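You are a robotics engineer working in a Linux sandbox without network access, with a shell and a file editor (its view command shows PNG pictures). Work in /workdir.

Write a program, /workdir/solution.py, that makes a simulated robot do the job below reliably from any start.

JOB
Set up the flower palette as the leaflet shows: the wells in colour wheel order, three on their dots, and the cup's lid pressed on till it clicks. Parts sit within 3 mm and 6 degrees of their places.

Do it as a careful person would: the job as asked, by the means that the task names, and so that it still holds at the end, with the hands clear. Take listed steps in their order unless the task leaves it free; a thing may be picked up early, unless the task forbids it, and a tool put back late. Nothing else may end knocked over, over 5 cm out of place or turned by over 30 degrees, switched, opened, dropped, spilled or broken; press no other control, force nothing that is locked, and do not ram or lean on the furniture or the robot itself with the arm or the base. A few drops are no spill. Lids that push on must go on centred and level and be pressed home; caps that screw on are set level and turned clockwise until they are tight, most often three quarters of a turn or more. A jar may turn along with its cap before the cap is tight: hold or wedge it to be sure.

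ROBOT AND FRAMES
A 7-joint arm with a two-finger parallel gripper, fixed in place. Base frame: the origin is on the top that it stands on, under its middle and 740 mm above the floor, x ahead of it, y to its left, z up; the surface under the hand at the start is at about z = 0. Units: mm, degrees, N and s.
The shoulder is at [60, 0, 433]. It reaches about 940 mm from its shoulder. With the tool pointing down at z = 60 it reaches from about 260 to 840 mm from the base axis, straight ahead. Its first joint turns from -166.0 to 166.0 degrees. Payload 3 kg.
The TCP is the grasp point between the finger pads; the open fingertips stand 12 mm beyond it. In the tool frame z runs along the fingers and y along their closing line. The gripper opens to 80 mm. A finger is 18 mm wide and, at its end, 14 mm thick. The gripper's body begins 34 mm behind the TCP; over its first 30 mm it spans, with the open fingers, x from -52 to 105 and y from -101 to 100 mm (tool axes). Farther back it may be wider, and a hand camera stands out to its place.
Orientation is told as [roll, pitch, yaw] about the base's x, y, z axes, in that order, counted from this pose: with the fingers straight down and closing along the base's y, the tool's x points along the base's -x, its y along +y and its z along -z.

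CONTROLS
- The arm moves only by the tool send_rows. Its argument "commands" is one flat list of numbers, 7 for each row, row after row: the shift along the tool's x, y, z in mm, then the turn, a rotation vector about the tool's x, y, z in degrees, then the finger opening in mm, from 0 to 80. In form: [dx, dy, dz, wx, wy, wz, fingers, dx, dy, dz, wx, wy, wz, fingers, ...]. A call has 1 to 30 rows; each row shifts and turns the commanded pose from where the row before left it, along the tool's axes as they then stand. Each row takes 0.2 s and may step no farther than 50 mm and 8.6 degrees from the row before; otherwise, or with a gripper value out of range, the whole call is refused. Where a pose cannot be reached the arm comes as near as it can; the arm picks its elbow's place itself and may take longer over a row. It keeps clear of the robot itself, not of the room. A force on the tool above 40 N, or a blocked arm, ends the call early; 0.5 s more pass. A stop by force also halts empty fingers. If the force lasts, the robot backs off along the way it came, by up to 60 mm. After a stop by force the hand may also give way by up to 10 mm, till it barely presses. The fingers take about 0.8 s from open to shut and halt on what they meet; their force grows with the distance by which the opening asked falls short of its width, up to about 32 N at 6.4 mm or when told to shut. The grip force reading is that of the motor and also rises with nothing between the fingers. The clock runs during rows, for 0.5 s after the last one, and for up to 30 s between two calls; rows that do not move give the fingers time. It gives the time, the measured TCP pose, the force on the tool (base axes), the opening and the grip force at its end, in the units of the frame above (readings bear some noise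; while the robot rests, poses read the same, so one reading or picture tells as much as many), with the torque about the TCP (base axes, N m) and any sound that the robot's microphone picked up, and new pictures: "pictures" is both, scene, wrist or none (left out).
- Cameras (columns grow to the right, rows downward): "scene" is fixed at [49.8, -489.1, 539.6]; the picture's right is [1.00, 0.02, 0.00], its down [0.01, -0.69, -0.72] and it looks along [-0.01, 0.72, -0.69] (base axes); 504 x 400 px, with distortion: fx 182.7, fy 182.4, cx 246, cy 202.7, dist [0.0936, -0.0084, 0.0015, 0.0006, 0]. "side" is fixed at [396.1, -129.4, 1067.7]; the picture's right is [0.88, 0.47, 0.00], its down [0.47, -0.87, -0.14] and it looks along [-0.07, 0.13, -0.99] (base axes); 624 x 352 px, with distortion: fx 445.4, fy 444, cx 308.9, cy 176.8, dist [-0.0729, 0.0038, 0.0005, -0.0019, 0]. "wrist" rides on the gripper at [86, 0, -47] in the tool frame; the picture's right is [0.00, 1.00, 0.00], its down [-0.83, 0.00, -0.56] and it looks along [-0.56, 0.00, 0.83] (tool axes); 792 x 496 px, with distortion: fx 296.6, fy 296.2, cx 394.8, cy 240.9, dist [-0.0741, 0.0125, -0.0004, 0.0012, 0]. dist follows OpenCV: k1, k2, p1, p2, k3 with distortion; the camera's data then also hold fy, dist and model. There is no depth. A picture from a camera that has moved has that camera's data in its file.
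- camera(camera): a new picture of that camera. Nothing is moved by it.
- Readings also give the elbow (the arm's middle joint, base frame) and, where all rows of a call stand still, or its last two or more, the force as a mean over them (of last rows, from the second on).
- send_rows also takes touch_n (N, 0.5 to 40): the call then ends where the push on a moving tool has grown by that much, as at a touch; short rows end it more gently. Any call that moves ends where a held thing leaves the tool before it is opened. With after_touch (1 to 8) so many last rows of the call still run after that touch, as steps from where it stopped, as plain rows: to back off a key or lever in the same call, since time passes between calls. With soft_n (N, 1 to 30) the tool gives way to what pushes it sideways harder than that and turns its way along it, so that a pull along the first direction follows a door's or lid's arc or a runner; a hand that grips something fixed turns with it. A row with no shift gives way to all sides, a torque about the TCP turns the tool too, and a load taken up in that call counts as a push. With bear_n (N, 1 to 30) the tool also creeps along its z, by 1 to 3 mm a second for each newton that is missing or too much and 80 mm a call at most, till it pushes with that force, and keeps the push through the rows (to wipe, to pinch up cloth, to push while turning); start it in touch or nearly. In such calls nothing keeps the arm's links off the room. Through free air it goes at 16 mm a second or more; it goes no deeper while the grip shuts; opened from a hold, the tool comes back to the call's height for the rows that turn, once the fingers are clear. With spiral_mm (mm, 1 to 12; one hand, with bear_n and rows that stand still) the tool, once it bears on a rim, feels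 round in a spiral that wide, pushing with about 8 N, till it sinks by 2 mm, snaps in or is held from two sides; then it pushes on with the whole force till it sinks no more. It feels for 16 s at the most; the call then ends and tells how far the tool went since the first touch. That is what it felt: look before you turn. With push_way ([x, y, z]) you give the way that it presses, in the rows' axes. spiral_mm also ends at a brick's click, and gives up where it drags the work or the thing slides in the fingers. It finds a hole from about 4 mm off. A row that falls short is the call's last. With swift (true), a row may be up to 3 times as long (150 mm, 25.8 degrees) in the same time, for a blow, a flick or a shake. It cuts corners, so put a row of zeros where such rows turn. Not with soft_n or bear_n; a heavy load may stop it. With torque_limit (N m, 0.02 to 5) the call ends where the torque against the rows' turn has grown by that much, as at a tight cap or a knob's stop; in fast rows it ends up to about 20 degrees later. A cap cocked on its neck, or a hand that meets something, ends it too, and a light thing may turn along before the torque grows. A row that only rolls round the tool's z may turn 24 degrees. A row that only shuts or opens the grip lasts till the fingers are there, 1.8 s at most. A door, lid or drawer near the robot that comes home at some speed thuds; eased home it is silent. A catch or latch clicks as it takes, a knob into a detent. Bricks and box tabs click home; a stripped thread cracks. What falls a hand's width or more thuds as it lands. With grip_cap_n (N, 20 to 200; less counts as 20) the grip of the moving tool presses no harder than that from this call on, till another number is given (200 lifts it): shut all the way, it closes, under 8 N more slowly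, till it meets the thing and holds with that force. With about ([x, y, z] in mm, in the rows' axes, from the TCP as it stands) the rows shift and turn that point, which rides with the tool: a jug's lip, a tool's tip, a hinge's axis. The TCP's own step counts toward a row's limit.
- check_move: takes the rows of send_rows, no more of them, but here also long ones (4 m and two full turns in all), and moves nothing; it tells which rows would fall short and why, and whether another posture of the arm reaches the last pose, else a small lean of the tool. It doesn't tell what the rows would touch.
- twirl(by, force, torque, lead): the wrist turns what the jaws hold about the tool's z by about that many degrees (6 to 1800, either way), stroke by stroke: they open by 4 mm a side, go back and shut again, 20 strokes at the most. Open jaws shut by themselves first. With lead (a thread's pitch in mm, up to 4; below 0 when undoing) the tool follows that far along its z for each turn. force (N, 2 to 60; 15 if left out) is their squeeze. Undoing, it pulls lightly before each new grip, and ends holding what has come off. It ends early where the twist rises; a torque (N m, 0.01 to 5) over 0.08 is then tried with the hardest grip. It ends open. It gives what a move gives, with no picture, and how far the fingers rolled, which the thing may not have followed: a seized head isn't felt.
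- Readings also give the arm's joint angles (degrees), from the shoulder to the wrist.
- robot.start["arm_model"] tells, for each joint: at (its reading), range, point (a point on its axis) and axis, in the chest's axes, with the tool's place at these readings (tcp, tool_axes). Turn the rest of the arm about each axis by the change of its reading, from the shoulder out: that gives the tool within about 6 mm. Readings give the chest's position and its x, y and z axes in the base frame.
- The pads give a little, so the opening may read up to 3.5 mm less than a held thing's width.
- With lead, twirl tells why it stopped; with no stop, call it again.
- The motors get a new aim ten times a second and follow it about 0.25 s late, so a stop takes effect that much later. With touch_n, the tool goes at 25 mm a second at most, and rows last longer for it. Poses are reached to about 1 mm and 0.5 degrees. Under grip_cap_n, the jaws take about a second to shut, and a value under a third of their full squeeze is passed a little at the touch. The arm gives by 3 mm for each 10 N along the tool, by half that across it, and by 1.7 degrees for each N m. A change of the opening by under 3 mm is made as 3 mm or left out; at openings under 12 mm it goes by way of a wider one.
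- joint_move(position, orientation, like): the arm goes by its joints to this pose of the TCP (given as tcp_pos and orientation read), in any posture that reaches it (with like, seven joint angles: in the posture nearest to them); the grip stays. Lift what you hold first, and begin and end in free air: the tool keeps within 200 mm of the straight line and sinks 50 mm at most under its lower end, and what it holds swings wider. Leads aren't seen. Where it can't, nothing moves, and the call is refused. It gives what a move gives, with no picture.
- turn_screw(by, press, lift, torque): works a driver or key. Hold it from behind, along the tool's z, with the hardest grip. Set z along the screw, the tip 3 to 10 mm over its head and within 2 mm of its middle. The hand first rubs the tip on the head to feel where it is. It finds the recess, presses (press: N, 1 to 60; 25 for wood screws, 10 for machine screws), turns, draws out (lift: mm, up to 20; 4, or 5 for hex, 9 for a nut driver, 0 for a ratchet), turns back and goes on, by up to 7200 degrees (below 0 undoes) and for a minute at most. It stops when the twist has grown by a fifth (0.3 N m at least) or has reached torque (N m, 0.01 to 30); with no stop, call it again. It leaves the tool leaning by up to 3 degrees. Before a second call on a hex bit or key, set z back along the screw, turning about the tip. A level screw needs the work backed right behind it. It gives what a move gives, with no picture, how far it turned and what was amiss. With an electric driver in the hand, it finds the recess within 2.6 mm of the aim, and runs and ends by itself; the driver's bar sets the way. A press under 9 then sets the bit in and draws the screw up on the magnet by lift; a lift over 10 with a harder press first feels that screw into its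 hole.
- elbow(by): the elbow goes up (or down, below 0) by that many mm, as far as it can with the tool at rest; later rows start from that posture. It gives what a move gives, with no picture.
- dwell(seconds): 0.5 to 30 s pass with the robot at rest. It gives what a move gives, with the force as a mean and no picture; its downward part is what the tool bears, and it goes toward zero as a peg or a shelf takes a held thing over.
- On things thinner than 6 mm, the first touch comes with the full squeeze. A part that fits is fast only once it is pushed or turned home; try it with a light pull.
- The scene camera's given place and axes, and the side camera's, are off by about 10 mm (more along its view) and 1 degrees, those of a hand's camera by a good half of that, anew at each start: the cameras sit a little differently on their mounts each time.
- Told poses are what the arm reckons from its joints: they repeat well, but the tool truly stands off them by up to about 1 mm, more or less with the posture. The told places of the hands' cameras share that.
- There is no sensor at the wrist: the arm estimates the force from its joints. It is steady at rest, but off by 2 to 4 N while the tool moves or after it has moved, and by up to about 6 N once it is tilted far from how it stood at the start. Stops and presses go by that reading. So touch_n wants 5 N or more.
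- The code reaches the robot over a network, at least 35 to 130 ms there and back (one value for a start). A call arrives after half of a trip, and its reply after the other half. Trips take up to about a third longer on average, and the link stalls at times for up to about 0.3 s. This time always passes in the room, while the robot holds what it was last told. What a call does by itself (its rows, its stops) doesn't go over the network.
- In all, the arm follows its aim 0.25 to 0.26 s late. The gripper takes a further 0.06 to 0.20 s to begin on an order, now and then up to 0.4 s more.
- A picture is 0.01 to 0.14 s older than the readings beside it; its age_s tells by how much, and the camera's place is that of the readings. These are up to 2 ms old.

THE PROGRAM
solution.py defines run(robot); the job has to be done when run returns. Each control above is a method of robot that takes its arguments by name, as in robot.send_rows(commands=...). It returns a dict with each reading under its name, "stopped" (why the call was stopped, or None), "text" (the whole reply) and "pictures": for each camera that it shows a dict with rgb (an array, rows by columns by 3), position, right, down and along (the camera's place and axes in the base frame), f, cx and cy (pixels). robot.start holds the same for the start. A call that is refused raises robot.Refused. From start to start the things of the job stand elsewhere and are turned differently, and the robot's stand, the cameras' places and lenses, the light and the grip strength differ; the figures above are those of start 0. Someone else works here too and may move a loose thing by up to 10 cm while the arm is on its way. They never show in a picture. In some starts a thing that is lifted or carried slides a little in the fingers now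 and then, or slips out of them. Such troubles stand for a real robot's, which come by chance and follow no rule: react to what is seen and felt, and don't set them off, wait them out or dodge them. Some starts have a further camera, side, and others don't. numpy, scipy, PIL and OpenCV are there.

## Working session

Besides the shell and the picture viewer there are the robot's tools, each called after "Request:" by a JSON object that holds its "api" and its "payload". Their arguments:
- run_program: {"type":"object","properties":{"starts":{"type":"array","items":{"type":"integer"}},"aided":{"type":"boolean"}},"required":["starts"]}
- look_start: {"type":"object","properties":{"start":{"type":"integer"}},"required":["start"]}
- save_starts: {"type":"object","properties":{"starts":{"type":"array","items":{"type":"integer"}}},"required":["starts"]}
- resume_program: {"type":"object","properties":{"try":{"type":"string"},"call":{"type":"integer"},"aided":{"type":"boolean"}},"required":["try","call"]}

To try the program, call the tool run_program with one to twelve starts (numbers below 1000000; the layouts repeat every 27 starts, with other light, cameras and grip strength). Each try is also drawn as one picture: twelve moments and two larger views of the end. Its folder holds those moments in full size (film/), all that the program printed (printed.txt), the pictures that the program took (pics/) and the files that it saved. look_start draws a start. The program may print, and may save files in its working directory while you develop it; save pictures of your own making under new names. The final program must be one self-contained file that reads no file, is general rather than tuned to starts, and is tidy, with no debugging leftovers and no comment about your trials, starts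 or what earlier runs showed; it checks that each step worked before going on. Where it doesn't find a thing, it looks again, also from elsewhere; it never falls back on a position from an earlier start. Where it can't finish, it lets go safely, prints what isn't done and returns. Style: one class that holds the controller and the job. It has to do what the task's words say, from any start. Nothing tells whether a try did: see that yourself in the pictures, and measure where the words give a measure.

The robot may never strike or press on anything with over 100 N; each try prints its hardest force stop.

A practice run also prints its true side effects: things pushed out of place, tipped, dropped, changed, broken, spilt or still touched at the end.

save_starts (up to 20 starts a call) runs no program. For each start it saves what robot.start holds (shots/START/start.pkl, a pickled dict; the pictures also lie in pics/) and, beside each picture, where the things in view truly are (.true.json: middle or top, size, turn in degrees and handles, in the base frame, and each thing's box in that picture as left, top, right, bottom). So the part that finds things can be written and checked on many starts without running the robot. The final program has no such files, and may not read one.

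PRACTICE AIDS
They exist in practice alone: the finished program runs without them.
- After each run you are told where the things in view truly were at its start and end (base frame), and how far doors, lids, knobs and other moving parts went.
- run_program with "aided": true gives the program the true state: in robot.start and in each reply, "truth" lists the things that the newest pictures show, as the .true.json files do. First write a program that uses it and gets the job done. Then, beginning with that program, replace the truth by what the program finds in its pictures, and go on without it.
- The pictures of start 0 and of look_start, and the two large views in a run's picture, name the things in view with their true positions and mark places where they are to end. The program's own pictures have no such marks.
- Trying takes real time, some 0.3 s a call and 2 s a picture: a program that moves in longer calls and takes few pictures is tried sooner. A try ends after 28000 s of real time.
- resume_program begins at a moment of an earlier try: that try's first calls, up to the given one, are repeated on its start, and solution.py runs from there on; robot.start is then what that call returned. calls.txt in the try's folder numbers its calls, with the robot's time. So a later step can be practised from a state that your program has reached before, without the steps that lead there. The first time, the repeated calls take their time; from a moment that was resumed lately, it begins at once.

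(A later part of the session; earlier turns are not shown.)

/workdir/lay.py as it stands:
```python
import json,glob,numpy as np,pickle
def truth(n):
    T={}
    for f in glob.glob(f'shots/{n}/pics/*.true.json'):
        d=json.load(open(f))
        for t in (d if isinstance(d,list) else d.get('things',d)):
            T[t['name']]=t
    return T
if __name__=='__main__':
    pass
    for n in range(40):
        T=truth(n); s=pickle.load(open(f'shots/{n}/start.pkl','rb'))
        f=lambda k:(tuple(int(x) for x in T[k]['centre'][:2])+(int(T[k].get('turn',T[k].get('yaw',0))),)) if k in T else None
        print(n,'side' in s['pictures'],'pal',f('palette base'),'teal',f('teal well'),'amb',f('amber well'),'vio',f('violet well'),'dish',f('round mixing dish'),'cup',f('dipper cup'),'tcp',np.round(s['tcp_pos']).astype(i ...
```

```bash
cd /workdir; cat src/d_job.py
```

```text
    # Looking about.

    def look_at(self, place, distance, yaws=range(0, 360, 40)):
        """A picture of this place from that far off, or None if the camera can't get there."""
        hands = []
        for yaw, lean in itertools.product(yaws, (10, 27)):
            hand = pose(yaw=yaw, pitch=-lean)
            eye = place + distance * hand[:3, :3] @ (0.45, 0, 0.89)
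            if not self.hidden(eye, place[None], self.stand + self.furniture, 5)[0]:
                hands.append(shifted(hand, eye - hand[:3, :3] @ CAMERA))
        return self.look() if self.go_to(hands) else None

    def furnish(self, foot):
        self.furniture = [(foot, self.solid(block)) for block in [LEAFLET] + KEEP_OUT]

    def find_palette(self):
        """Sweep round with the arm drawn in until the three dots show."""
        x, y = (self.hand()[:3, 3] - SHOULDER)[:2]
        for bearing in (np.degrees(np.arctan2(y, x)), 0, 40, -40, 20, -20, 80, -80, 120, -120):
            if self.go_to([pose(*SHOULDER[:2], yaw=bearing) @ pose(260, 0, 300, 180, -15)]):
                view = self.look()
                found = self.dots(view)
                if found:
                    self.parts["palette"] = found[0]
                    return view, found[1]
        raise RuntimeError("the palette was not found")

    def survey(self):
        """Find the palette, the camera's seat on its mount and the leaflet. Returns the views taken."""
        sightings = [self.find_palette()]
        palette = self.parts["palette"]
        self.furnish(palette @ pose(145))
        views = ((180, 0, 280), (180, 130, 240), (110, 0, 230), (180, -130, 240), (250, 0, 230),
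                 (150, 90, 300), (210, -90, 300), (180, 0, 200), (180, 0, 330))
        for turn, aside, distance in views:
            place, yaws = placed(palette, np.array([0, aside, 14])), heading(palette) + turn + np.array([-15, 0, 15])
            view = self.look_at(place, distance, yaws) if len(sightings) < 6 else None
            found = view and self.dots(view)
            if found:
                sightings.append((view, found[1]))
        self.calibrate(sightings)
        views = [view for view, _ in sightings]
        floor = np.concatenate([self.colours(view, self.parts["palette"], circle(35), 14) for view in views])
        self.white = np.median(floor / floor.mean(1, keepdims=True), 0)
        self.furnish(self.leaflet_foot(views))
        return views

    def scan(self, view, names):
        """Note those of the parts that are not yet known and show in this picture."""
        for name in names:
            frame = None if name in self.parts else self.spot(view, name)
            if frame is not None:
                self.parts[name] = frame

    def search(self, names, last_seen=None):
        """Look at one place after another till these parts are known, round where they were last seen first."""
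        grid = box((0, -220, -440), (300, -300, 100, -100, 500, -500), (20,))
        places = placed(self.parts["palette"], grid[np.argsort(np.hypot(3 * grid[:, 0], np.abs(grid[:, 1]) - 300))])
        if last_seen is not None:
            places = np.r_[level(last_seen[:2, 3] + np.r_[[(0, 0)], circle(90, 4)], 20), places]
        for index, place in enumerate(places):
            if all(name in self.parts for name in names):
                break
            view = self.look_at(place, 260, np.arange(0, 360, 60) + 25 * index)
            if view:
                self.scan(view, names)

    def measure(self, view, name):
        """Renew a part's pose from a picture, and that of all that sits on the palette with the palette's."""
        old = self.parts[name]
        new, quality = self.match(view, name, upright(old), (3, 3, 2, 3, 0.5, 0.5))
        if not quality:
            new = self.spot(view, name)
        if new is not None:
            for moved in {name} | (self.home if name == "palette" else set()):
                self.parts[moved] = new @ np.linalg.inv(old) @ self.parts[moved]
        return new is not None

    def measure_grip(self, view):
        """Renew the held part's pose in the hand."""
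        for spread in ((2, 1.5, 1.5, 1.5, 1.5, 0.5), (5, 3, 4, 10, 8, 3)):
            frame, quality = self.match(view, self.held.name, self.hand() @ self.held.grip, spread)
            if quality:
                self.held.grip = np.linalg.inv(self.hand()) @ frame
                return

    # Planning. A load is a part as it sits in the hand; a way leads the hand to it and back.

    def loads(self, name, askew=False):
        """The grips for a part. Those askew take a well across its slanting sides, only to move it."""
        height, width, release, _ = HOLDS[self.kind(name)]
        if name not in PAINTS:
            turns, leans = (0,), (0, 20)
        elif askew:
            turns, leans = [turn + flip for turn in (0, 25, -25, 45, -45, 70, -70, 90) for flip in (0, 180)], (0, 30, -25)
        else:
            turns, leans = (0, 180), (0, 12, -10, 24, -16, 35)
        for turn, lean in itertools.product(turns, leans):
            sine, cosine = np.sin(np.radians(lean)), np.cos(np.radians(lean))
            hand = pose(yaw=turn) @ pose(-7 * sine, 0, height + 12 * cosine + 9 * abs(sine), pitch=-lean)
            load = SimpleNamespace(name=name, width=width, opening=width + 16, release=release, cost=1.5 * abs(lean))
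            if name in PAINTS and turn % 180:
                load.width = np.ptp(PETAL @ hand[:2, 1])
                load.opening = load.release = load.width + 14
                load.cost += 60
            elif name in PAINTS:
                hand = shifted(hand, (8.5,))
                if name in self.parts and not differ(self.parts[name], self.target(name), 10, 15):
                    load.opening = release + 2
            load.grip = np.linalg.inv(hand)
            yield load

    def target(self, name):
        support, seat = STEPS[name]
        return upright(self.parts[support] @ seat)

    def turned(self, name, frame):
        """The poses that are as good as this one for the part."""
        return [frame] if name in PAINTS else [frame @ pose(yaw=yaw) for yaw in range(0, 360, 30)]

    def way_to(self, load, frame, opening, spare=0.0):
        """How the hand gets to a part at this pose, with the postures it may begin from, or None."""
        hand = frame @ np.linalg.inv(load.grip)
        above = shifted(hand, (0, 0, HOLDS[self.kind(load.name)][3]))
        room = self.hand_room(np.linspace(hand, above, 3), opening, load).min()
        things = self.things(load.name)
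        if room < spare or self.low_room(np.linspace(hand, above, 3), opening, things).min() < 0.3:
            return None
        ways, limits = self.stand[0][1]
        away = ways[(ways[:, :2] @ hand[:2, 3] - limits - 1000 * np.abs(ways[:, 2])).argmax(), :2]
        low, low_cost = self.postures(hand, 0)
        for back, up in ((0, 28), (25, 28), (50, 28), (0, 60), (80, 28), (50, 5), (90, 5)) if len(low) else ():
            hover = shifted(above, (*back * away, up))
            path = np.linspace(above, hover, 5)[1:]
            eye, top = placed(hover, CAMERA), frame[None, :3, 3] + (0, 0, 20)
            if (self.hand_room(path, opening, load).min() > spare and self.low_room(path, opening, things, load).min() > 3
                    and not self.hidden(eye, top, self.stand[:1], 4)[0]):
                high, high_cost = self.postures(hover, 9 + 2 * min(len(self.failed), 4))
                if len(high):
                    break
        else:
            return None
        change = np.abs(high[:, None] - low).max(2)
        cost = np.where(change < 30, low_cost + change, np.inf).min(1, initial=np.inf) + 0.5 * high_cost
        cost += 6 * max(12 - room, 0) + 0.2 * back
        best = np.argsort(cost)[:min(np.isfinite(cost).sum(), 80)]
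        if not len(best):
            return None
        return SimpleNamespace(frame=frame, hand=hand, above=above, hover=hover, joints=high[best], cost=cost[best])

    def ways_to(self, load, frames, opening, spare=0.0):
        return [way for way in (self.way_to(load, frame, opening, spare) for frame in frames) if way]

    def plan(self, name, sources, targets, askew=False):
        """The best grip and way to take a part from one of the sources to one of the targets, or None."""
        best = None
        for load in self.loads(name, askew):
            if best and load.cost + 40 > best.cost:
                continue
            takes = self.ways_to(load, sources, load.opening, 1.0)
            puts = self.ways_to(load, targets, load.release, 1.5) if takes else []
            for take, put in itertools.product(takes, puts):
                onward = (put.cost + 0.25 * np.abs(take.joints[:, None] - put.joints).sum(2)).min(1)
                cost = load.cost + take.cost + onward + 0.25 * np.abs(take.joints - self.joints()).sum(1)
                if not best or cost.min() < best.cost:
                    best = SimpleNamespace(cost=cost.min(), load=load, take=take, onward=onward, targets=targets)
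        return best

    def spare_places(self, name):
        """Poses for a part where parts stood before."""
        radius = np.abs(BODIES[self.kind(name)][0][:, :2]).max()
        free = [spot for spot in self.spots if self.gaps(spot[:3, 3] + (0, 0, 5), self.things(name)) > radius + 8]
        return [spot @ pose(yaw=yaw) for spot in free[:2] + free[2:][-1:] for yaw in range(0, 360, 45)]

    def plan_step(self, name):
        """Plan to put a part in its place, or else first where it can be taken better."""
        sources, targets = self.turned(name, upright(self.parts[name])), self.turned(name, self.target(name))
        direct = self.plan(name, sources, targets)
        if direct:
            return direct
        loads = [load for load in self.loads(name) if self.ways_to(load, targets, load.release, 1.5)][:3]
        places = [place for place in self.spare_places(name)
                  if any(self.way_to(load, place, load.opening, 15) for load in loads)]
        return self.plan(name, sources, places[:6], askew=True)

    # Handling.

    def arrive(self, ways, onward=0.0):
        """Travel to the start of the handiest way that the arm can follow to its end, and return that way."""
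        for _ in range(4):
            options = []
            for way in ways:
                cost = way.cost + onward + 0.25 * np.abs(way.joints - self.joints()).sum(1)
                cost += sum(300 * (np.abs(way.joints - failed).max(1) < 20) for failed in self.failed)
                options.append((cost.min(), way.joints[cost.argmin()], way))
            if not options:
                break
            _, joints, way = min(options, key=lambda option: option[0])
            if self.travel(joints) and self.reachable(way.above, way.hand):
                return way
            self.failed.append(joints)
        raise RuntimeError("the arm can't get there")

    def go_back(self):
        way, self.way_back = self.way_back, []
        if way:
            self.glide(*way, step=12)

    def lose(self, name):
        """Drop what is known of a part that is not where it was, and search for it."""
        self.go_back()
        last_seen = self.parts[name]
        if name == "palette":
            view = self.look_at(last_seen[:3, 3], 300)
            return view and self.measure(view, name)
        del self.parts[name]
        self.home.discard(name)
        self.search([name], last_seen)

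    def take(self, plan):
        """Pick a part up as planned."""
        load, way, name = plan.load, plan.take, plan.load.name
        self.parts[name] = way.frame
        self.fingers(load.opening)
        self.arrive([way], plan.onward)
        for near in (False, True):
            if not self.measure(self.look(), name):
                self.lose(name)
                raise RuntimeError("it was not where it had been")
            if name not in PAINTS:
                self.parts[name] = pose(*self.parts[name][:3, 3], heading(way.frame))
            frame = upright(self.parts[name])
            fresh = None if differ(frame, way.frame, 15, 12) else self.way_to(load, frame, load.opening)
            if not fresh:
                raise RuntimeError("it stands differently than it seemed")
            way = fresh
            if not near:
                self.way_back = [way.hover]
                self.glide(way.above, step=12)
        self.way_back = [way.above, way.hover]
        self.glide(way.above, step=12)
        if not self.glide(way.hand, step=4, touch=7):
            if self.hand()[2, 3] > way.hand[2, 3] + 5:
                self.failed.append(self.joints())
                raise RuntimeError("the fingers met something above it")
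            self.glide(shifted(self.aim, (0, 0, 1.5)))
        self.fingers(0)
        if not 0.55 * load.width < self.reply["grip_width"] < load.width + 6:
            self.fingers(load.opening)
            raise RuntimeError("the fingers missed it")
        load.width, self.held = self.reply["grip_width"], load
        self.measure_grip(self.look())
        self.spots.append(way.frame)
        self.go_back()

    def put(self, targets):
        """Set the held part down at one of these poses; if that is its place, by sight of what it goes on."""
        load, name = self.held, self.held.name
        support, final = STEPS[name][0], not differ(upright(targets[0]), self.target(name), 1, 180)
        way = self.arrive(self.ways_to(load, targets, load.release))
        for near in (False, True):
            view = self.look()
            self.measure_grip(view)
            frame = way.frame
            if final:
                if not self.measure(view, support) and not near:
                    self.lose(support)
                    raise RuntimeError(f"the {support} was not where it had been")
                frame = self.target(name) if name in PAINTS else pose(*self.target(name)[:3, 3], heading(frame))
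            fresh = self.way_to(load, frame, load.release)
            if not fresh or differ(fresh.hand, way.hand, 15, 12):
                raise RuntimeError("the way to its place has changed")
            way = fresh
            if not near:
                self.way_back = [way.hover]
                self.glide(way.above, step=12)
        self.way_back = [way.above, way.hover]
        self.insert(way.hand, final)
        if final and name == "lid":
            self.press()
        self.release()
        self.go_back()
        return final

    def insert(self, goal, final):
        """Lower the held part till it bears, feeling round for its seat if it stops short."""
        self.glide(shifted(goal, (0, 0, self.aim[2, 3] - goal[2, 3])))
        if self.glide(shifted(goal, (0, 0, 11)), step=4, touch=7):
            goal = shifted(goal, 0.6 * (self.aim - self.hand())[:2, 3])
            self.glide(shifted(goal, (0, 0, -3.5)), step=2, touch=6)
        short = self.hand()[2, 3] - goal[2, 3]
        if final and short > 3 and self.held.name != "lid":
            self.reply = self.robot.send_rows(commands=[0, 0, 0, 0, 0, 0, self.opening] * 3, bear_n=6, spiral_mm=3)
            self.aim = self.hand()
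            self.check_hold()
        if self.hand()[2, 3] - goal[2, 3] > 8:
            raise RuntimeError("something is in the way at its place")

    def press(self):
        """Press the lid home."""
        self.glide(shifted(self.aim, (0, 0, -18)), step=1.2, touch=29)

    def release(self):
        load, self.held = self.held, None
        self.parts[load.name] = self.hand() @ load.grip
        self.fingers(load.release)

    def sits(self, view, name):
        """Whether the picture shows the part sitting in its place."""
        if not view or not self.measure(view, "palette") or not self.measure(view, name):
            return False
        miss = np.linalg.inv(self.target(name)) @ self.parts[name]
        return np.hypot(*miss[:2, 3]) < 2.5 and abs(miss[2, 3]) < 2.5 and (name not in PAINTS or abs(heading(miss)) < 4.5)

    def confirm(self, view, name):
        """Note whether the part is in its place, with a second look from elsewhere if it seems not to be."""
        self.home.discard(name)
        if self.sits(view, name) or self.sits(self.look_at(self.target(name)[:3, 3] + (0, 0, 20), 160), name):
            self.home.add(name)

    def set_aside(self):
        if self.held:
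            self.put(self.spare_places(self.held.name))

    def install(self, name):
        """Bring a part to its place, starting afresh whenever a step doesn't work."""
        self.failed = []
        for _ in range(8):
            try:
                self.set_aside()
                if name not in self.parts:
                    self.search([name])
                if name in self.home or name not in self.parts or STEPS[name][0] not in self.home | {"palette"}:
                    return
                plan = self.plan_step(name)
                if not plan:
                    return print(f"{name}: the hand has no way to take it to its place")
                self.take(plan)
                if self.put(plan.targets):
                    self.confirm(self.look(), name)
                else:
                    self.measure(self.look(), name)
            except RuntimeError as trouble:
                print(f"{name}: {trouble}")
                self.go_back()

    # Making room: the hand can't reach seats that lie close to the robot's stand.

    def in_reach(self, palette, name, spare):
        """Whether a well could be put on the palette at this pose, after those that come before it."""
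        before = list(STEPS)[:list(STEPS).index(name)]
        parts, self.parts = self.parts, {"palette": palette, **{other: palette @ STEPS[other][1] for other in before}}
        found = any(self.way_to(load, self.target(name), load.release, spare) for load in self.loads(name))
        self.parts = parts
        return found

    def best_shift(self, views):
        """The least shift of the palette over bare table that brings all its seats within reach."""
        palette, names = self.parts["palette"], list(PAINTS)
        shifts = [shift for size in (10, 18, 26, 34, 41) for shift in circle(size, 24)]
        for spare, options in ((3.5, [np.zeros(2)]), (12, shifts), (7, shifts), (3, shifts)):
            for shift in options:
                moved = shifted(palette, shift)
                rim = placed(moved, level(circle(133, 48), 0))
                rim = rim[np.linalg.norm(rim - palette[:3, 3], axis=1) > 141]
                if len(rim) and (self.bare(views, rim).mean() < 0.9 or self.gaps(rim, self.furniture).min() < 4):
                    continue
                worst = next((name for name in names if not self.in_reach(moved, name, spare)), None)
                if worst is None:
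                    return shift
                names.insert(0, names.pop(names.index(worst)))
        return np.zeros(2)

    def make_room(self, views):
        """Slide the palette a little away from the stand if need be, with the fingertips in its ring."""
        goal = self.parts["palette"][:2, 3] + self.best_shift(views)
        for _ in range(2):
            centre = self.parts["palette"][:2, 3]
            distance = np.linalg.norm(goal - centre)
            if distance < 4:
                return
            end = goal + 42 * (goal - centre) / distance
            self.fingers(0)
            hands = [pose(*centre, 90, yaw) for yaw in range(0, 360, 30)
                     if self.hand_room([pose(*place, 27, yaw) for place in (centre, end)], 0).min() > 8]
            if not self.go_to(hands) or not self.measure(self.look(), "palette"):
                return
            self.glide(shifted(self.aim, (0, 0, -55)), step=12)
            self.glide(shifted(self.aim, (0, 0, -12)), step=2, touch=6)
            self.glide(shifted(self.aim, (0, 0, 1.5)))
            self.glide(shifted(self.aim, end - centre), step=5, touch=25)
            back = shifted(self.aim, -10 * (goal - centre) / distance)
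            self.glide(back, shifted(back, (0, 0, 65)), step=12)
            self.measure(self.look(), "palette")

    def work(self):
        views = self.survey()
        for view in reversed(views):
            self.scan(view, STEPS)
        self.search(STEPS)
        self.make_room(views)
        for name in STEPS:
            self.install(name)
        print("not done:", [name for name in STEPS if name not in self.home])


def run(robot):
    PaletteJob(robot).work()
```

```bash
cd /workdir; cat src/x_log.py; cat mock.py; ls runs; ls runs/013_start8 | head -30
```

```text
# ---- dev logging ----
import time, traceback
LOG = open("log.txt", "w")
NAMES = {'dish': 'round mixing dish', 'cup': 'dipper cup', 'lid': 'dipper lid', 'palette': 'palette base', **{n: n + ' well' for n in PAINTS}}
def fm(v, d=1): return '[' + ' '.join('%.*f' % (d, x) for x in np.ravel(v)) + ']'
def six(T): return fm(np.r_[T[:3, 3], Rotation.from_matrix(T[:3, :3]).as_euler('ZYX', degrees=True)])
class Spy:
    def __init__(s, r): s.r = r; s.start = r.start; s.Refused = r.Refused; s.n = 0; s.truth = {}; s.note(r.start)
    def note(s, o): s.truth.update({t['name']: t for t in o.get('truth') or []})
    def __getattr__(s, k):
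        def call(**a):
            s.n += 1
            try: o = getattr(s.r, k)(**a)
            except s.Refused as e:
                print(s.n, k, 'REFUSED', fm(a.get('position', 0), 0), fm(a.get('like', 0), 0), e, file=LOG, flush=True); raise
            s.note(o)
            if k == 'check_move':
                if 'fall short' in o['text']: print(s.n, 'check', o['text'][:300].replace('\n', ' '), file=LOG)
                return o
            extra = [l for l in o['text'].split('\n') if l.startswith(('heard', 'felt', 'spiral', 'it '))]
            if 'spiral_mm' in a: extra = [l for l in o['text'].split('\n') if ': [' not in l][3:]
            opt = {x: y for x, y in a.items() if x not in ('commands', 'position', 'orientation', 'like') and y != 'none'}
            print(' ', s.n, k[0], 't%.1f' % o['t'], fm(o['tcp_pos']), 'F', fm(o['wrist_force'], 0), 'w%.1f' % o['grip_width'], 'q', fm(o['joint angles'], 0), opt or '', (o['stopped'] or '')[:70], extra or '', file=LOG, flush=True)
            return o
        return call
class Dev(PaletteJob):
    def log(s, *a): print(*a, file=LOG, flush=True)
    def match(s, view, name, guess, spread):
        frame, q = super().match(view, name, guess, spread)
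        if spread[3] != 6:
            t = s.robot.truth.get(NAMES[name]); e = ''
            if t: e = 'err ' + fm(np.r_[frame[:2, 3] - t['centre'][:2], frame[2, 3] - t['foot_top_z'][0], wrapped(heading(frame) - t['yaw'] - 90) * (name in PAINTS or name == 'palette')])
            s.log('    match', name, 'q%.2f' % q, 'd', six(np.linalg.inv(guess) @ frame), e)
        return frame, q
    states = []
    def look(s):
        v = super().look(); import copy
        s.states.append(copy.deepcopy(dict(n=s.robot.n, told=v.told, parts=s.parts, held=s.held and vars(s.held), reply={k: s.reply[k] for k in ('tcp_pos', 'orientation', 'grip_width', 'joint angles')}, mount=s.mount, white=s.white, foot=s.furniture and s.furniture[0][0], truth=s.robot.truth, home=s.home, caller=traceback.extract_stack()[-2].name)))
        return v
    def spot(s, view, name):
        f = super().spot(view, name)
        if f is not None: s.log('    spot', name, six(f))
        return f
    def calibrate(s, x):
        super().calibrate(x); s.log('CAL', len(x), fm(s.mount, 2), six(s.parts['palette']))
    def furnish(s, f): super().furnish(f); s.log('FOOT', six(np.linalg.inv(s.parts['palette']) @ f), fm(s.white, 2))
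    def best_shift(s, v): x = super().best_shift(v); s.log('SHIFT', fm(x)); return x
    def plan_step(s, name):
        t = time.process_time(); p = super().plan_step(name); p and s.log('PLAN', name, six(np.linalg.inv(p.load.grip)), 'cost %.0f' % p.cost, 'via' if differ(p.targets[0], s.target(name), 1, 180) else '', '%.1fs' % (time.process_time() - t)); return p
    def measure_grip(s, v): super().measure_grip(v); s.log('    grip', six(np.linalg.inv(s.held.grip)))
    def insert(s, goal, *a):
        s.log('    goal', fm(goal[:3, 3]))
        try: super().insert(goal, *a)
        finally: s.log('INSERT', s.held and s.held.name, six(np.linalg.inv(upright(goal)) @ shifted(upright(goal), s.hand()[:3, 3] - goal[:3, 3])))
    def sits(s, v, name):
        r = super().sits(v, name); s.log('HOME', name, r, six(np.linalg.inv(s.target(name)) @ s.parts[name]) if name in s.parts else None); return r
_print = print
def print(*a, **k):
    if not k: _print('!!', *a, file=LOG, flush=True)
    _print(*a, **k)
def run(robot):
    j = Dev(Spy(robot))
    try: j.work()
    except Exception: print(traceback.format_exc()[-900:])
    import pickle; pickle.dump(j.states, open('states.pkl', 'wb'))
    print('t', j.reply['t'], 'calls', j.robot.n)
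import os; os.environ['OMP_NUM_THREADS']=os.environ['OPENBLAS_NUM_THREADS']='1'
exec(open('dev.py').read())
from lay import truth
N={'dish':'round mixing dish','cup':'dipper cup','lid':'dipper lid','palette':'palette base',**{n:n+' well' for n in PAINTS}}
class Rob:
    class Refused(Exception): pass
    def __init__(s,n):
        s.start=pickle.load(open(f'shots/{n}/start.pkl','rb')); T=truth(n)
        s.T={k:pose(*T[v]['centre'][:2],T[v]['foot_top_z'][0],T[v]['yaw']+90) for k,v in N.items()}; s.P0=s.T['palette'].copy()
        s.q=np.array(s.start['joint angles'],float); s.w=80; s.held=None; s.t=0; s.calls=0; s.pics=0; s.notes=[]
    def rep(s,stopped=None):
        s.calls+=1
        if s.held: s.T[s.held]=s.H@s.G
        return dict(tcp_pos=s.H[:3,3].copy(),orientation=Rotation.from_matrix((s.H@pose(yaw=180))[:3,:3]).as_euler('xyz',degrees=True),grip_width=s.w,stopped=stopped,text='',t=s.t,**{'joint angles':s.q})
    def follow(s,c):
        H,q=s.H.copy(),s.q
        for r in np.reshape(c,(-1,7)):
            if np.abs(r[:6]).max()<1e-9: continue
            D=np.eye(4); D[:3,3]=r[:3]*(1,-1,-1); D[:3,:3]=Rotation.from_rotvec(r[3:6]*(1,-1,-1),degrees=True).as_matrix(); H=H@D
            if np.abs(r[:3]).max()<5: continue
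            J=s.j.solve(H)
            if len(J): J=J[s.j.arm_room(s.j.frames(J))>-3]
            if not len(J) or np.abs(J-q).max(1).min()>25: return H,None
            q=J[np.abs(J-q).max(1).argmin()]
        return H,q
    def check_move(s,commands): s.calls+=1; return dict(text='ok' if s.follow(commands)[1] is not None else 'fall short')
    def send_rows(s,commands,pictures=None,touch_n=None,**k):
        assert 0<len(commands)<=210,len(commands)
        H0=s.H; s.H,q=s.follow(commands); s.t+=.2*len(commands)/7+.5; stop=None
        if q is None: s.notes.append('unreach')
        else: s.q=q
        w=commands[-1]
        if w==0 and s.w>0 and not s.held:
            n=min(s.T,key=lambda n:np.linalg.norm(s.T[n][:3,3]+(0,0,s.j.kind(n) in HOLDS and HOLDS[s.j.kind(n)][0]+12 or 500)-s.H[:3,3]))
            if np.linalg.norm(s.T[n][:2,3]-s.H[:2,3])<20 and s.H[2,3]<60: s.held=n; s.G=np.linalg.inv(s.H)@s.T[n]; s.w=HOLDS[s.j.kind(n)][1]
            else: s.w=0
        elif w>0:
            if s.held:
                s.T[s.held]=upright(s.T[s.held]); s.held=None
            s.w=w
        if s.held and touch_n:
            tg=s.j.target(s.held); c=(s.H@s.G)[:3,3]; z=tg[2,3] if np.linalg.norm(c[:2]-tg[:2,3])<5 else 4
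            if c[2]<z: s.H=shifted(s.H,(0,0,z-c[2])); stop="on the row's line"
        if s.w==0 and touch_n==25:
            d=s.H[:2,3]-s.T['palette'][:2,3]; s.T['palette']=shifted(s.T['palette'],d*(1-42/np.linalg.norm(d))); s.notes.append('shift%.0f'%np.linalg.norm(s.T['palette'][:2,3]-s.P0[:2,3]))
        return s.rep(stop)
    def joint_move(s,position,orientation,like):
        s.t+=.8+np.abs(s.q-like).max()/43; s.q=np.array(like); s.H=s.j.frames(s.q[None])[0,-1]; return s.rep()
class M(PaletteJob):
    def view(s,p): return None
    def look(s):
        s.robot.pics+=1; s.robot.t+=.7; v=PaletteJob.view(s,dict(s.robot.start['pictures']['wrist'],rgb=np.zeros((496,792,3),np.uint8)))
        c=np.eye(4); c[:3,:3]=np.array([[0,1,0],[-.8290,0,-.5592],[-.5592,0,.8290]]).T; c[:3,3]=86,0,-47; v.told=s.hand()@np.diag([1,-1,-1,1.])@c; return v
    def sees(s,v,p,name,far=450):
        e=s.eye(v); return s.inside(v,s.project(v,p),12)&(placed(np.linalg.inv(e),p)[:,2]>0)&~s.hidden(e[:3,3],p,s.covers(v,name),3)&(np.linalg.norm(p-e[:3,3],axis=1)<far)
    def dots(s,v): return (s.robot.T['palette'],None) if s.sees(v,placed(s.robot.T['palette'],DOT_PLACES),'palette',700).all() else None
    def calibrate(s,x): s.robot.notes.append('cal%d'%len(x)); s.parts['palette']=s.robot.T['palette']
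    def colours(s,*a): return np.ones((3,3))
    def leaflet_foot(s,v): return s.robot.P0@pose(FOOT)
    def bare(s,v,p): L=placed(np.linalg.inv(s.robot.P0),p); return (np.abs(L[:,1])<162)
    def spot(s,v,name):
        T=s.robot.T[name]
        if name=='palette': return T if s.sees(v,placed(T,level(circle(100),19)),name).sum()>3 else None
        return T if s.sees(v,T[None,:3,3]+(0,0,20),name)[0] else None
    def match(s,v,name,guess,spread):
        T=s.robot.T[name]
        if name not in PAINTS and name!='palette': T=T@pose(yaw=heading(np.linalg.inv(T)@guess))
        return T,.7
    def plan_step(s,name):
        p=super().plan_step(name)
        if not p: return p
        H=np.linalg.inv(p.load.grip)
        if len(p.targets)>1 and name in PAINTS or differ(p.targets[0],s.target(name),1,180): s.robot.notes.append(f'{name}:via({heading(H):.0f},{np.degrees(np.arcsin(H[2,0])):.0f})')
        return p
FOOT=160
if __name__=='__main__':
  for n in map(int,sys.argv[1:]):
    r=Rob(n); j=M(r); r.j=j; r.H=j.hand(); t=time.time(); print('==',n,flush=True)
    j.work(); print('  t',int(r.t),'calls',r.calls,'pics',r.pics,'cpu',int(time.time()-t),r.notes,flush=True)
002_start1
004_start8
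005_start35
006_start8
007_start35
008_start1
009_start1
010_start35
011_start8
012_start8
013_start8
calls.txt
film
film.png
log.txt
pics
printed.txt
solution.py
states.pkl
```

View /workdir/runs/013_start8/film.png

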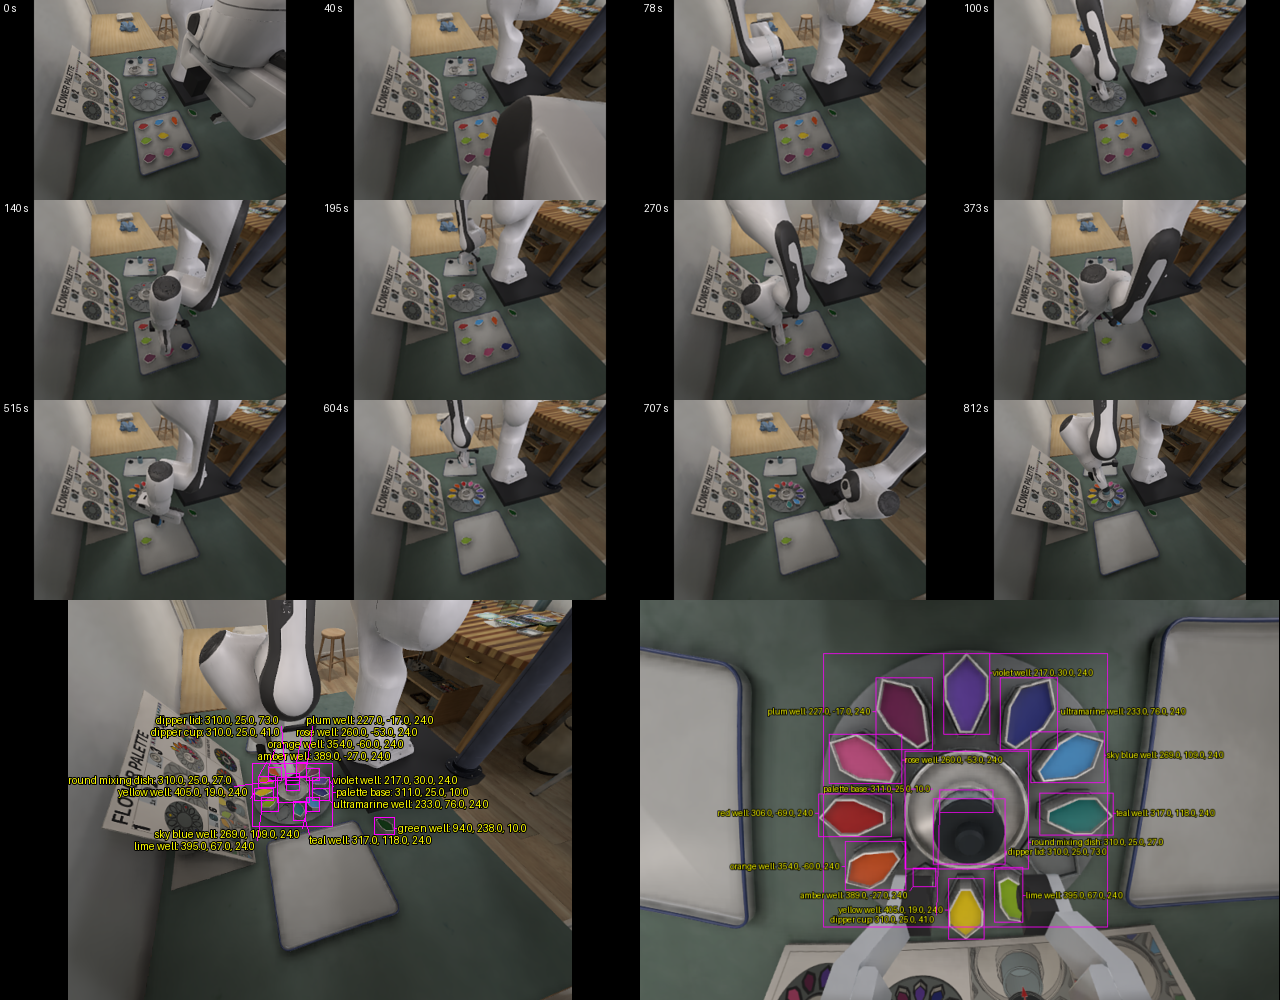

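```bash
cd /workdir; sed -n 1,140p runs/013_start8/log.txt | cut -c1-200
```

```text
  1 j t2.1 [174.7 232.6 299.7] F [1 -1 -1] w80.0 q [84 -34 -23 168 -14 60 11]   
  2 s t2.9 [174.9 232.9 299.9] F [1 -1 -1] w80.0 q [84 -34 -23 168 -14 60 12] {'pictures': 'wrist'}  
  3 j t5.6 [319.8 -0.1 299.8] F [0 -0 0] w80.0 q [17 -33 -20 168 -12 59 9]   
  4 s t6.4 [319.8 -0.0 299.9] F [0 -1 0] w80.0 q [17 -33 -20 168 -12 59 9] {'pictures': 'wrist'}  
FOOT [145.0 0.0 0.0 0.0 0.0 0.0] [1.00 1.00 1.00]
  5 j t8.2 [346.9 14.5 212.6] F [-1 -2 1] w80.0 q [18 -3 -19 159 9 51 10]   
  6 s t8.9 [346.9 14.5 212.2] F [-1 -2 1] w80.0 q [18 -3 -19 159 9 51 10] {'pictures': 'wrist'}  
  7 j t10.3 [354.0 173.4 172.1] F [1 -2 -0] w80.0 q [31 11 -3 148 10 47 7]   
  8 s t11.1 [353.9 173.4 172.0] F [1 -2 0] w80.0 q [31 11 -3 148 10 47 7] {'pictures': 'wrist'}  
  9 j t12.8 [322.9 -15.8 162.5] F [-1 -1 2] w80.0 q [22 3 -31 165 38 37 13]   
  10 s t13.5 [323.4 -15.5 162.3] F [-1 -1 2] w80.0 q [22 3 -31 165 38 37 13] {'pictures': 'wrist'}  
  11 j t15.5 [340.5 -115.6 172.3] F [1 -1 0] w80.0 q [-19 7 -2 155 -2 45 -2]   
  12 s t16.3 [340.6 -115.4 172.4] F [1 -1 0] w80.0 q [-19 7 -2 155 -2 45 -2] {'pictures': 'wrist'}  
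  13 j t18.2 [327.7 76.8 162.7] F [1 -1 -1] w80.0 q [15 5 5 161 -23 40 -10]   
  14 s t18.9 [327.9 76.4 162.7] F [1 -1 -1] w80.0 q [15 5 5 161 -23 40 -10] {'pictures': 'wrist'}  
CAL 6 [-6.54 -0.57 -2.11 0.44 -0.17 -0.47] [296.0 25.1 -0.0 -3.2 0.0 0.0]
FOOT [169.7 0.0 0.0 3.6 0.0 0.0] [1.08 0.99 0.93]
    spot orange [213.1 257.2 3.4 -94.9 0.0 -0.0]
    spot red [383.8 237.1 4.1 -2.8 -0.0 0.0]
    spot dish [332.5 -267.4 3.7 -0.0 -0.0 -0.0]
    spot amber [191.7 -287.6 1.6 -14.6 0.0 -0.0]
    spot violet [174.0 -358.5 2.8 -4.4 0.0 -0.0]
    spot teal [210.4 -214.7 2.2 -18.5 0.0 -0.0]
    spot cup [264.2 -375.1 1.0 -0.0 0.0 -0.0]
    spot lid [345.7 -394.8 1.4 0.0 0.0 -0.0]
    spot yellow [299.6 314.1 3.6 -13.8 0.0 0.0]
    spot rose [302.1 387.5 4.8 9.1 0.0 0.0]
    spot plum [388.7 385.5 4.0 -3.1 -0.0 0.0]
    spot sky blue [297.0 239.2 4.4 7.1 0.0 0.0]
    spot lime [386.4 311.9 3.5 -6.6 -0.0 0.0]
    spot ultramarine [216.2 391.5 3.6 -5.3 0.0 0.0]
  15 j t25.8 [313.1 326.0 206.6] F [-0 -2 -0] w80.0 q [49 7 4 147 -3 36 -5]   
  16 s t26.6 [313.0 326.1 206.5] F [0 -1 -0] w80.0 q [49 7 4 147 -3 36 -5] {'pictures': 'wrist'}  
  17 j t30.0 [324.8 -306.2 198.2] F [-0 -2 1] w80.0 q [-42 15 -6 136 -5 55 -9]   
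  18 s t30.8 [325.2 -305.9 198.2] F [-0 -2 1] w80.0 q [-42 15 -6 136 -5 55 -9] {'pictures': 'wrist'}  
  19 j t33.7 [337.5 168.4 198.6] F [1 -2 -2] w80.0 q [28 5 6 152 -10 50 -8]   
  20 s t34.5 [337.9 168.0 198.5] F [1 -1 -2] w80.0 q [28 5 6 152 -10 50 -8] {'pictures': 'wrist'}  
  21 j t36.5 [344.3 -60.7 198.3] F [1 -1 -0] w80.0 q [6 -0 -14 159 -14 47 -11]   
  22 s t37.2 [344.4 -60.3 198.2] F [0 -1 -0] w80.0 q [6 -0 -14 159 -14 47 -11] {'pictures': 'wrist'}  
  23 j t40.3 [325.4 524.3 207.1] F [0 -1 0] w80.0 q [60 29 2 111 4 49 20]   
  24 s t41.9 [324.7 525.5 207.2] F [0 -0 -0] w80.0 q [60 29 2 111 4 49 20] {'pictures': 'wrist'}  
  25 j t44.3 [92.1 392.7 199.0] F [0 -1 -2] w80.0 q [84 13 2 138 -3 55 -2]   
  26 s t45.1 [92.3 393.5 198.8] F [-0 -1 -2] w80.0 q [83 14 2 138 -3 56 -2] {'pictures': 'wrist'}  
    spot green [93.4 237.8 -2.1 117.0 -0.0 0.0]
SHIFT [18.0 0.0]
  27 s t46.9 [92.3 393.5 198.7] F [-0 -1 -2] w0.0 q [83 14 2 138 -3 56 -2]   
  28 j t50.6 [295.6 24.9 90.3] F [-0 -0 -1] w0.0 q [40 26 -13 159 121 7 -3]   
  29 s t51.4 [295.7 25.1 90.2] F [-0 -0 -1] w0.0 q [40 26 -13 159 121 7 -3] {'pictures': 'wrist'}  
    match palette q0.58 d [-0.1 0.4 -0.6 0.0 -0.1 -0.3] err [0.9 0.5 -0.6 -0.1]
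  30 s t53.1 [295.8 25.2 34.1] F [-1 -1 -0] w0.0 q [45 40 -17 152 132 15 -11]   
  31 s t55.1 [295.9 24.9 26.2] F [0 -1 0] w0.0 q [46 41 -18 151 133 16 -12] {'touch_n': 6} stopped in row 7: the force on the tool changed by as much as was aske 
  32 s t55.9 [295.9 25.0 27.9] F [-0 -2 -0] w0.0 q [46 41 -18 151 132 16 -11]   
  33 s t58.8 [337.9 25.1 27.8] F [-1 -2 -0] w0.0 q [39 41 -15 146 122 12 -5] {'touch_n': 25} stopped in row 12: the force on the tool changed by as much as was ask 
  34 s t60.8 [327.4 25.2 92.0] F [-0 -2 -1] w0.0 q [34 25 -9 157 108 4 7]   
  35 s t61.5 [327.6 25.4 92.3] F [-0 -2 -1] w0.0 q [34 25 -9 157 108 4 7] {'pictures': 'wrist'}  
    match palette q0.45 d [6.7 -0.2 -0.7 -0.1 0.0 -0.5] err [-0.4 -0.1 -1.3 -0.2]
  36 s t62.5 [327.6 25.4 92.3] F [-0 -2 -1] w0.0 q [34 25 -9 157 108 4 7]   
  37 j t63.6 [302.9 24.9 90.5] F [-0 -1 -1] w0.0 q [36 26 -10 158 120 5 -4]   
  38 s t64.3 [302.6 24.8 89.5] F [-0 -1 -1] w0.0 q [36 26 -10 158 120 5 -4] {'pictures': 'wrist'}  
    match palette q0.58 d [0.5 0.8 0.7 0.1 -0.1 -0.2] err [0.1 0.7 -0.5 -0.1]
  39 s t66.0 [302.8 24.7 35.0] F [-1 -0 0] w0.0 q [42 39 -16 151 131 13 -12]   
  40 s t68.0 [302.8 24.6 26.2] F [-1 -1 0] w0.0 q [42 41 -16 150 132 14 -12] {'touch_n': 6} stopped in row 7: the force on the tool changed by as much as was aske 
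  41 s t68.7 [303.0 24.8 27.7] F [-1 -0 0] w0.0 q [42 41 -16 150 132 14 -12]   
  42 s t71.6 [346.2 25.4 28.1] F [-0 -1 1] w0.0 q [36 40 -13 145 121 10 -5] {'touch_n': 25} stopped in row 11: the force on the tool changed by as much as was ask 
  43 s t73.6 [335.6 25.3 93.1] F [-1 -1 -1] w0.0 q [29 25 -5 156 105 2 9]   
  44 s t74.3 [335.8 25.6 92.8] F [-1 -1 -1] w0.0 q [29 25 -5 156 105 2 9] {'pictures': 'wrist'}  
    match palette q0.33 d [6.4 -0.3 -1.8 0.5 -0.3 -0.8] err [-1.5 -0.0 -2.3 0.4]
PLAN dish [-2.4 0.0 28.9 0.0 -20.0 0.0] cost 155  0.5s
  45 s t76.6 [335.8 25.5 92.7] F [-1 -1 -1] w68.0 q [29 25 -5 156 105 2 9]   
  46 j t78.2 [367.3 -61.2 90.3] F [-2 -2 -1] w68.0 q [2 24 -2 156 76 8 4]   
  47 j t79.8 [367.5 -163.3 87.8] F [-1 0 0] w68.0 q [-17 25 -6 151 43 18 4]   
  48 j t81.3 [333.0 -270.3 85.5] F [-1 -1 1] w68.0 q [-44 28 -1 142 12 30 4]   
  50 s t82.2 [333.2 -269.9 85.5] F [-1 -1 1] w68.0 q [-44 28 -1 142 12 30 4] {'pictures': 'wrist'}  
    match dish q0.76 d [-0.1 -0.2 0.3 -0.0 0.5 -0.1] err [1.7 0.5 0.0 -0.0]
  51 s t83.3 [333.6 -269.0 58.0] F [-1 -2 0] w68.0 q [-44 33 -1 140 12 27 3]   
  52 s t84.1 [333.5 -269.0 58.1] F [-1 -2 0] w68.0 q [-44 33 -1 140 12 27 3] {'pictures': 'wrist'}  
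    match dish q0.71 d [0.0 -0.1 0.0 -0.0 0.5 -0.1] err [1.7 0.6 0.1 -0.0]
  53 s t84.9 [333.5 -269.0 58.1] F [-1 -2 0] w68.0 q [-44 33 -1 140 12 27 3]   
  54 s t86.9 [334.0 -268.7 32.5] F [-1 -2 1] w68.0 q [-45 38 -0 138 13 24 3] {'touch_n': 7}  
  55 s t88.5 [334.1 -268.7 32.5] F [-1 -2 1] w52.5 q [-44 38 -0 138 13 24 3]   
  56 s t89.3 [334.1 -268.7 32.5] F [-1 -2 1] w52.5 q [-44 38 -0 138 13 24 3] {'pictures': 'wrist'}  
    match dish q0.63 d [-0.6 -0.2 0.5 -0.0 0.5 -0.2] err [1.4 -0.0 0.1 -0.0]
    grip [-2.1 0.1 28.4 -0.1 -20.5 0.2]
  57 s t91.1 [333.6 -268.6 85.7] F [-0 -1 -1] w52.5 q [-43 28 -2 142 12 30 4]   
  58 j t92.7 [360.3 -105.2 89.0] F [0 -2 -1] w52.5 q [-18 23 -1 153 12 24 0]   
  59 j t94.2 [310.8 25.3 93.3] F [1 -2 -0] w52.5 q [8 19 -1 164 11 18 -1]   
  61 s t95.2 [310.9 25.0 93.2] F [1 -2 -0] w52.5 q [8 19 -1 164 11 18 -1] {'pictures': 'wrist'}  
    match dish q0.71 d [-0.3 0.5 -0.3 -0.0 0.1 0.0] err [1.2 0.5 0.5 -0.0]
    grip [-1.8 -0.4 28.7 -0.1 -20.6 0.2]
    match palette q0.62 d [2.6 0.6 1.4 -0.8 -0.3 0.2] err [1.1 0.4 -0.9 -0.4]
  62 s t96.5 [313.5 25.6 66.5] F [0 -1 -2] w52.5 q [6 26 1 161 12 14 -3]   
  63 s t97.2 [313.6 25.6 66.7] F [0 -1 -2] w52.5 q [6 26 1 161 12 14 -3] {'pictures': 'wrist'}  
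    match dish q0.71 d [0.3 0.1 0.4 -0.0 -0.1 0.0] err [0.6 0.3 0.4 -0.0]
    grip [-2.0 -0.5 28.3 -0.1 -20.5 0.2]
    match palette q0.56 d [-0.1 -0.0 0.2 0.0 -0.3 0.2] err [0.9 0.4 -0.7 -0.3]
    goal [313.9 25.8 41.6]
  64 s t98.2 [313.6 25.6 66.7] F [0 -1 -2] w52.5 q [6 26 1 161 12 14 -3]   
  65 s t99.5 [313.8 25.9 52.6] F [-0 -1 -1] w52.5 q [5 29 2 160 13 12 -3] {'touch_n': 7}  
  66 s t101.7 [314.0 25.8 42.3] F [1 -0 0] w52.5 q [5 32 2 159 13 10 -4] {'touch_n': 6} stopped in row 8: the force on the tool changed by as much as was aske 
INSERT dish [-0.1 -0.0 0.7 -0.0 0.0 0.0]
  67 s t102.6 [314.0 25.8 42.2] F [1 -0 1] w68.5 q [5 32 2 159 13 10 -4]   
  68 s t104.4 [313.5 26.0 94.5] F [1 -2 -0] w68.5 q [7 19 -0 164 11 18 -2]   
  69 s t105.1 [313.5 25.9 94.3] F [1 -2 -0] w68.5 q [7 19 -0 164 11 18 -2] {'pictures': 'wrist'}  
    match palette q0.62 d [0.0 0.3 0.0 -0.0 -0.2 0.2] err [1.0 0.7 -0.7 -0.3]
    match dish q0.81 d [-0.2 -0.3 0.2 -0.0 0.6 -0.2] err [0.1 0.8 0.2 -0.0]
HOME dish True [0.2 0.1 0.9 -179.3 0.6 -0.2]
PLAN yellow [8.5 -0.0 18.5 180.0 0.0 0.0] cost 112  0.2s
  70 s t106.5 [313.4 25.9 94.3] F [0 -2 -0] w48.5 q [7 19 -0 164 11 18 -2]   
  71 j t108.6 [307.5 312.6 74.8] F [1 -1 -0] w48.5 q [54 30 0 150 12 -0 56]   
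  73 s t109.4 [307.4 312.5 75.1] F [1 -1 -1] w48.5 q [54 30 0 150 12 0 56] {'pictures': 'wrist'}  
    match yellow q0.73 d [0.8 -0.8 -0.1 -0.1 -0.1 0.1] err [0.2 1.1 -0.5 0.1]
  74 s t110.6 [308.1 311.1 47.0] F [-0 -0 -1] w48.5 q [53 36 1 148 12 -3 56]   
  75 s t111.4 [308.2 310.9 47.3] F [-0 -1 -1] w48.5 q [53 36 1 148 12 -3 56] {'pictures': 'wrist'}  
    match yellow q0.60 d [-0.1 0.1 0.3 0.1 -0.5 0.3] err [0.1 1.2 -0.1 0.3]
  76 s t112.2 [308.2 310.9 47.3] F [0 -1 -1] w48.5 q [53 36 1 148 12 -3 56]   
  77 s t114.2 [308.4 311.2 21.7] F [-0 -1 0] w48.5 q [52 41 2 145 12 -6 55] {'touch_n': 7}  
  78 s t115.3 [308.4 311.3 21.8] F [0 -0 0] w31.5 q [52 41 2 145 12 -6 55]   
  79 s t116.1 [308.4 311.3 21.8] F [0 -1 0] w31.5 q [52 41 2 145 12 -6 55] {'pictures': 'wrist'}  
    match yellow q0.59 d [-0.3 0.0 1.2 -0.2 -1.2 0.1] err [-0.1 0.4 0.5 0.2]
    grip [9.1 0.1 17.2 -179.8 -1.2 0.1]
  80 s t117.8 [307.8 310.9 74.5] F [-1 -1 -1] w31.5 q [54 30 0 150 12 -0 55]   
!! yellow: the arm can't get there
  81 j t118.9 [308.4 311.8 74.0] F [-0 -1 -0] w31.5 q [51 30 2 150 8 0 58]   
  83 s t119.7 [308.3 311.6 74.0] F [-0 -1 -0] w31.5 q [51 30 2 150 8 0 58] {'pictures': 'wrist'}  
    match yellow q0.49 d [0.2 0.1 -0.2 0.5 0.1 0.3] err [-0.3 0.8 0.6 0.7]
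    grip [8.9 -0.1 17.4 179.7 -1.0 0.4]
  84 s t120.9 [308.3 311.1 45.7] F [1 -2 -1] w31.5 q [51 36 2 147 8 -2 58]   
  85 s t121.6 [308.3 311.2 45.9] F [1 -1 -1] w31.5 q [51 36 2 147 8 -2 58] {'pictures': 'wrist'}  
    match yellow q0.62 d [-0.6 -0.0 0.9 -0.5 0.6 -0.1] err [-1.0 0.5 1.4 -0.3]
    grip [9.3 0.0 16.6 -179.8 -0.4 0.2]
    goal [309.2 311.0 20.5]
  86 s t122.4 [309.3 310.8 47.1] F [0 -1 -0] w31.5 q [52 35 1 147 8 -2 58]   
  87 s t123.8 [309.3 311.4 31.8] F [-1 -1 -0] w31.5 q [51 38 1 146 8 -4 58] {'touch_n': 7}  
  88 s t125.8 [308.9 310.9 22.0] F [-0 -0 -1] w31.5 q [51 40 2 145 8 -5 58] {'touch_n': 6} stopped in row 7: the force on the tool changed by as much as was aske 
INSERT yellow [0.3 0.2 1.5 -0.0 0.0 0.0]
  89 s t127.0 [308.9 310.9 22.0] F [-0 -0 -1] w37.4 q [51 40 2 145 8 -5 58]   
  90 s t128.5 [309.1 311.3 72.9] F [-0 -2 0] w37.4 q [52 30 0 150 9 0 58]   
PLAN yellow [8.5 -0.0 18.5 180.0 0.0 0.0] cost 75  0.2s
  91 s t129.7 [309.3 311.3 73.0] F [-0 -2 0] w47.5 q [52 30 0 150 9 1 58]   
  92 j t130.5 [308.0 311.3 76.8] F [1 -1 -1] w47.5 q [53 30 0 150 9 -0 58]   
```

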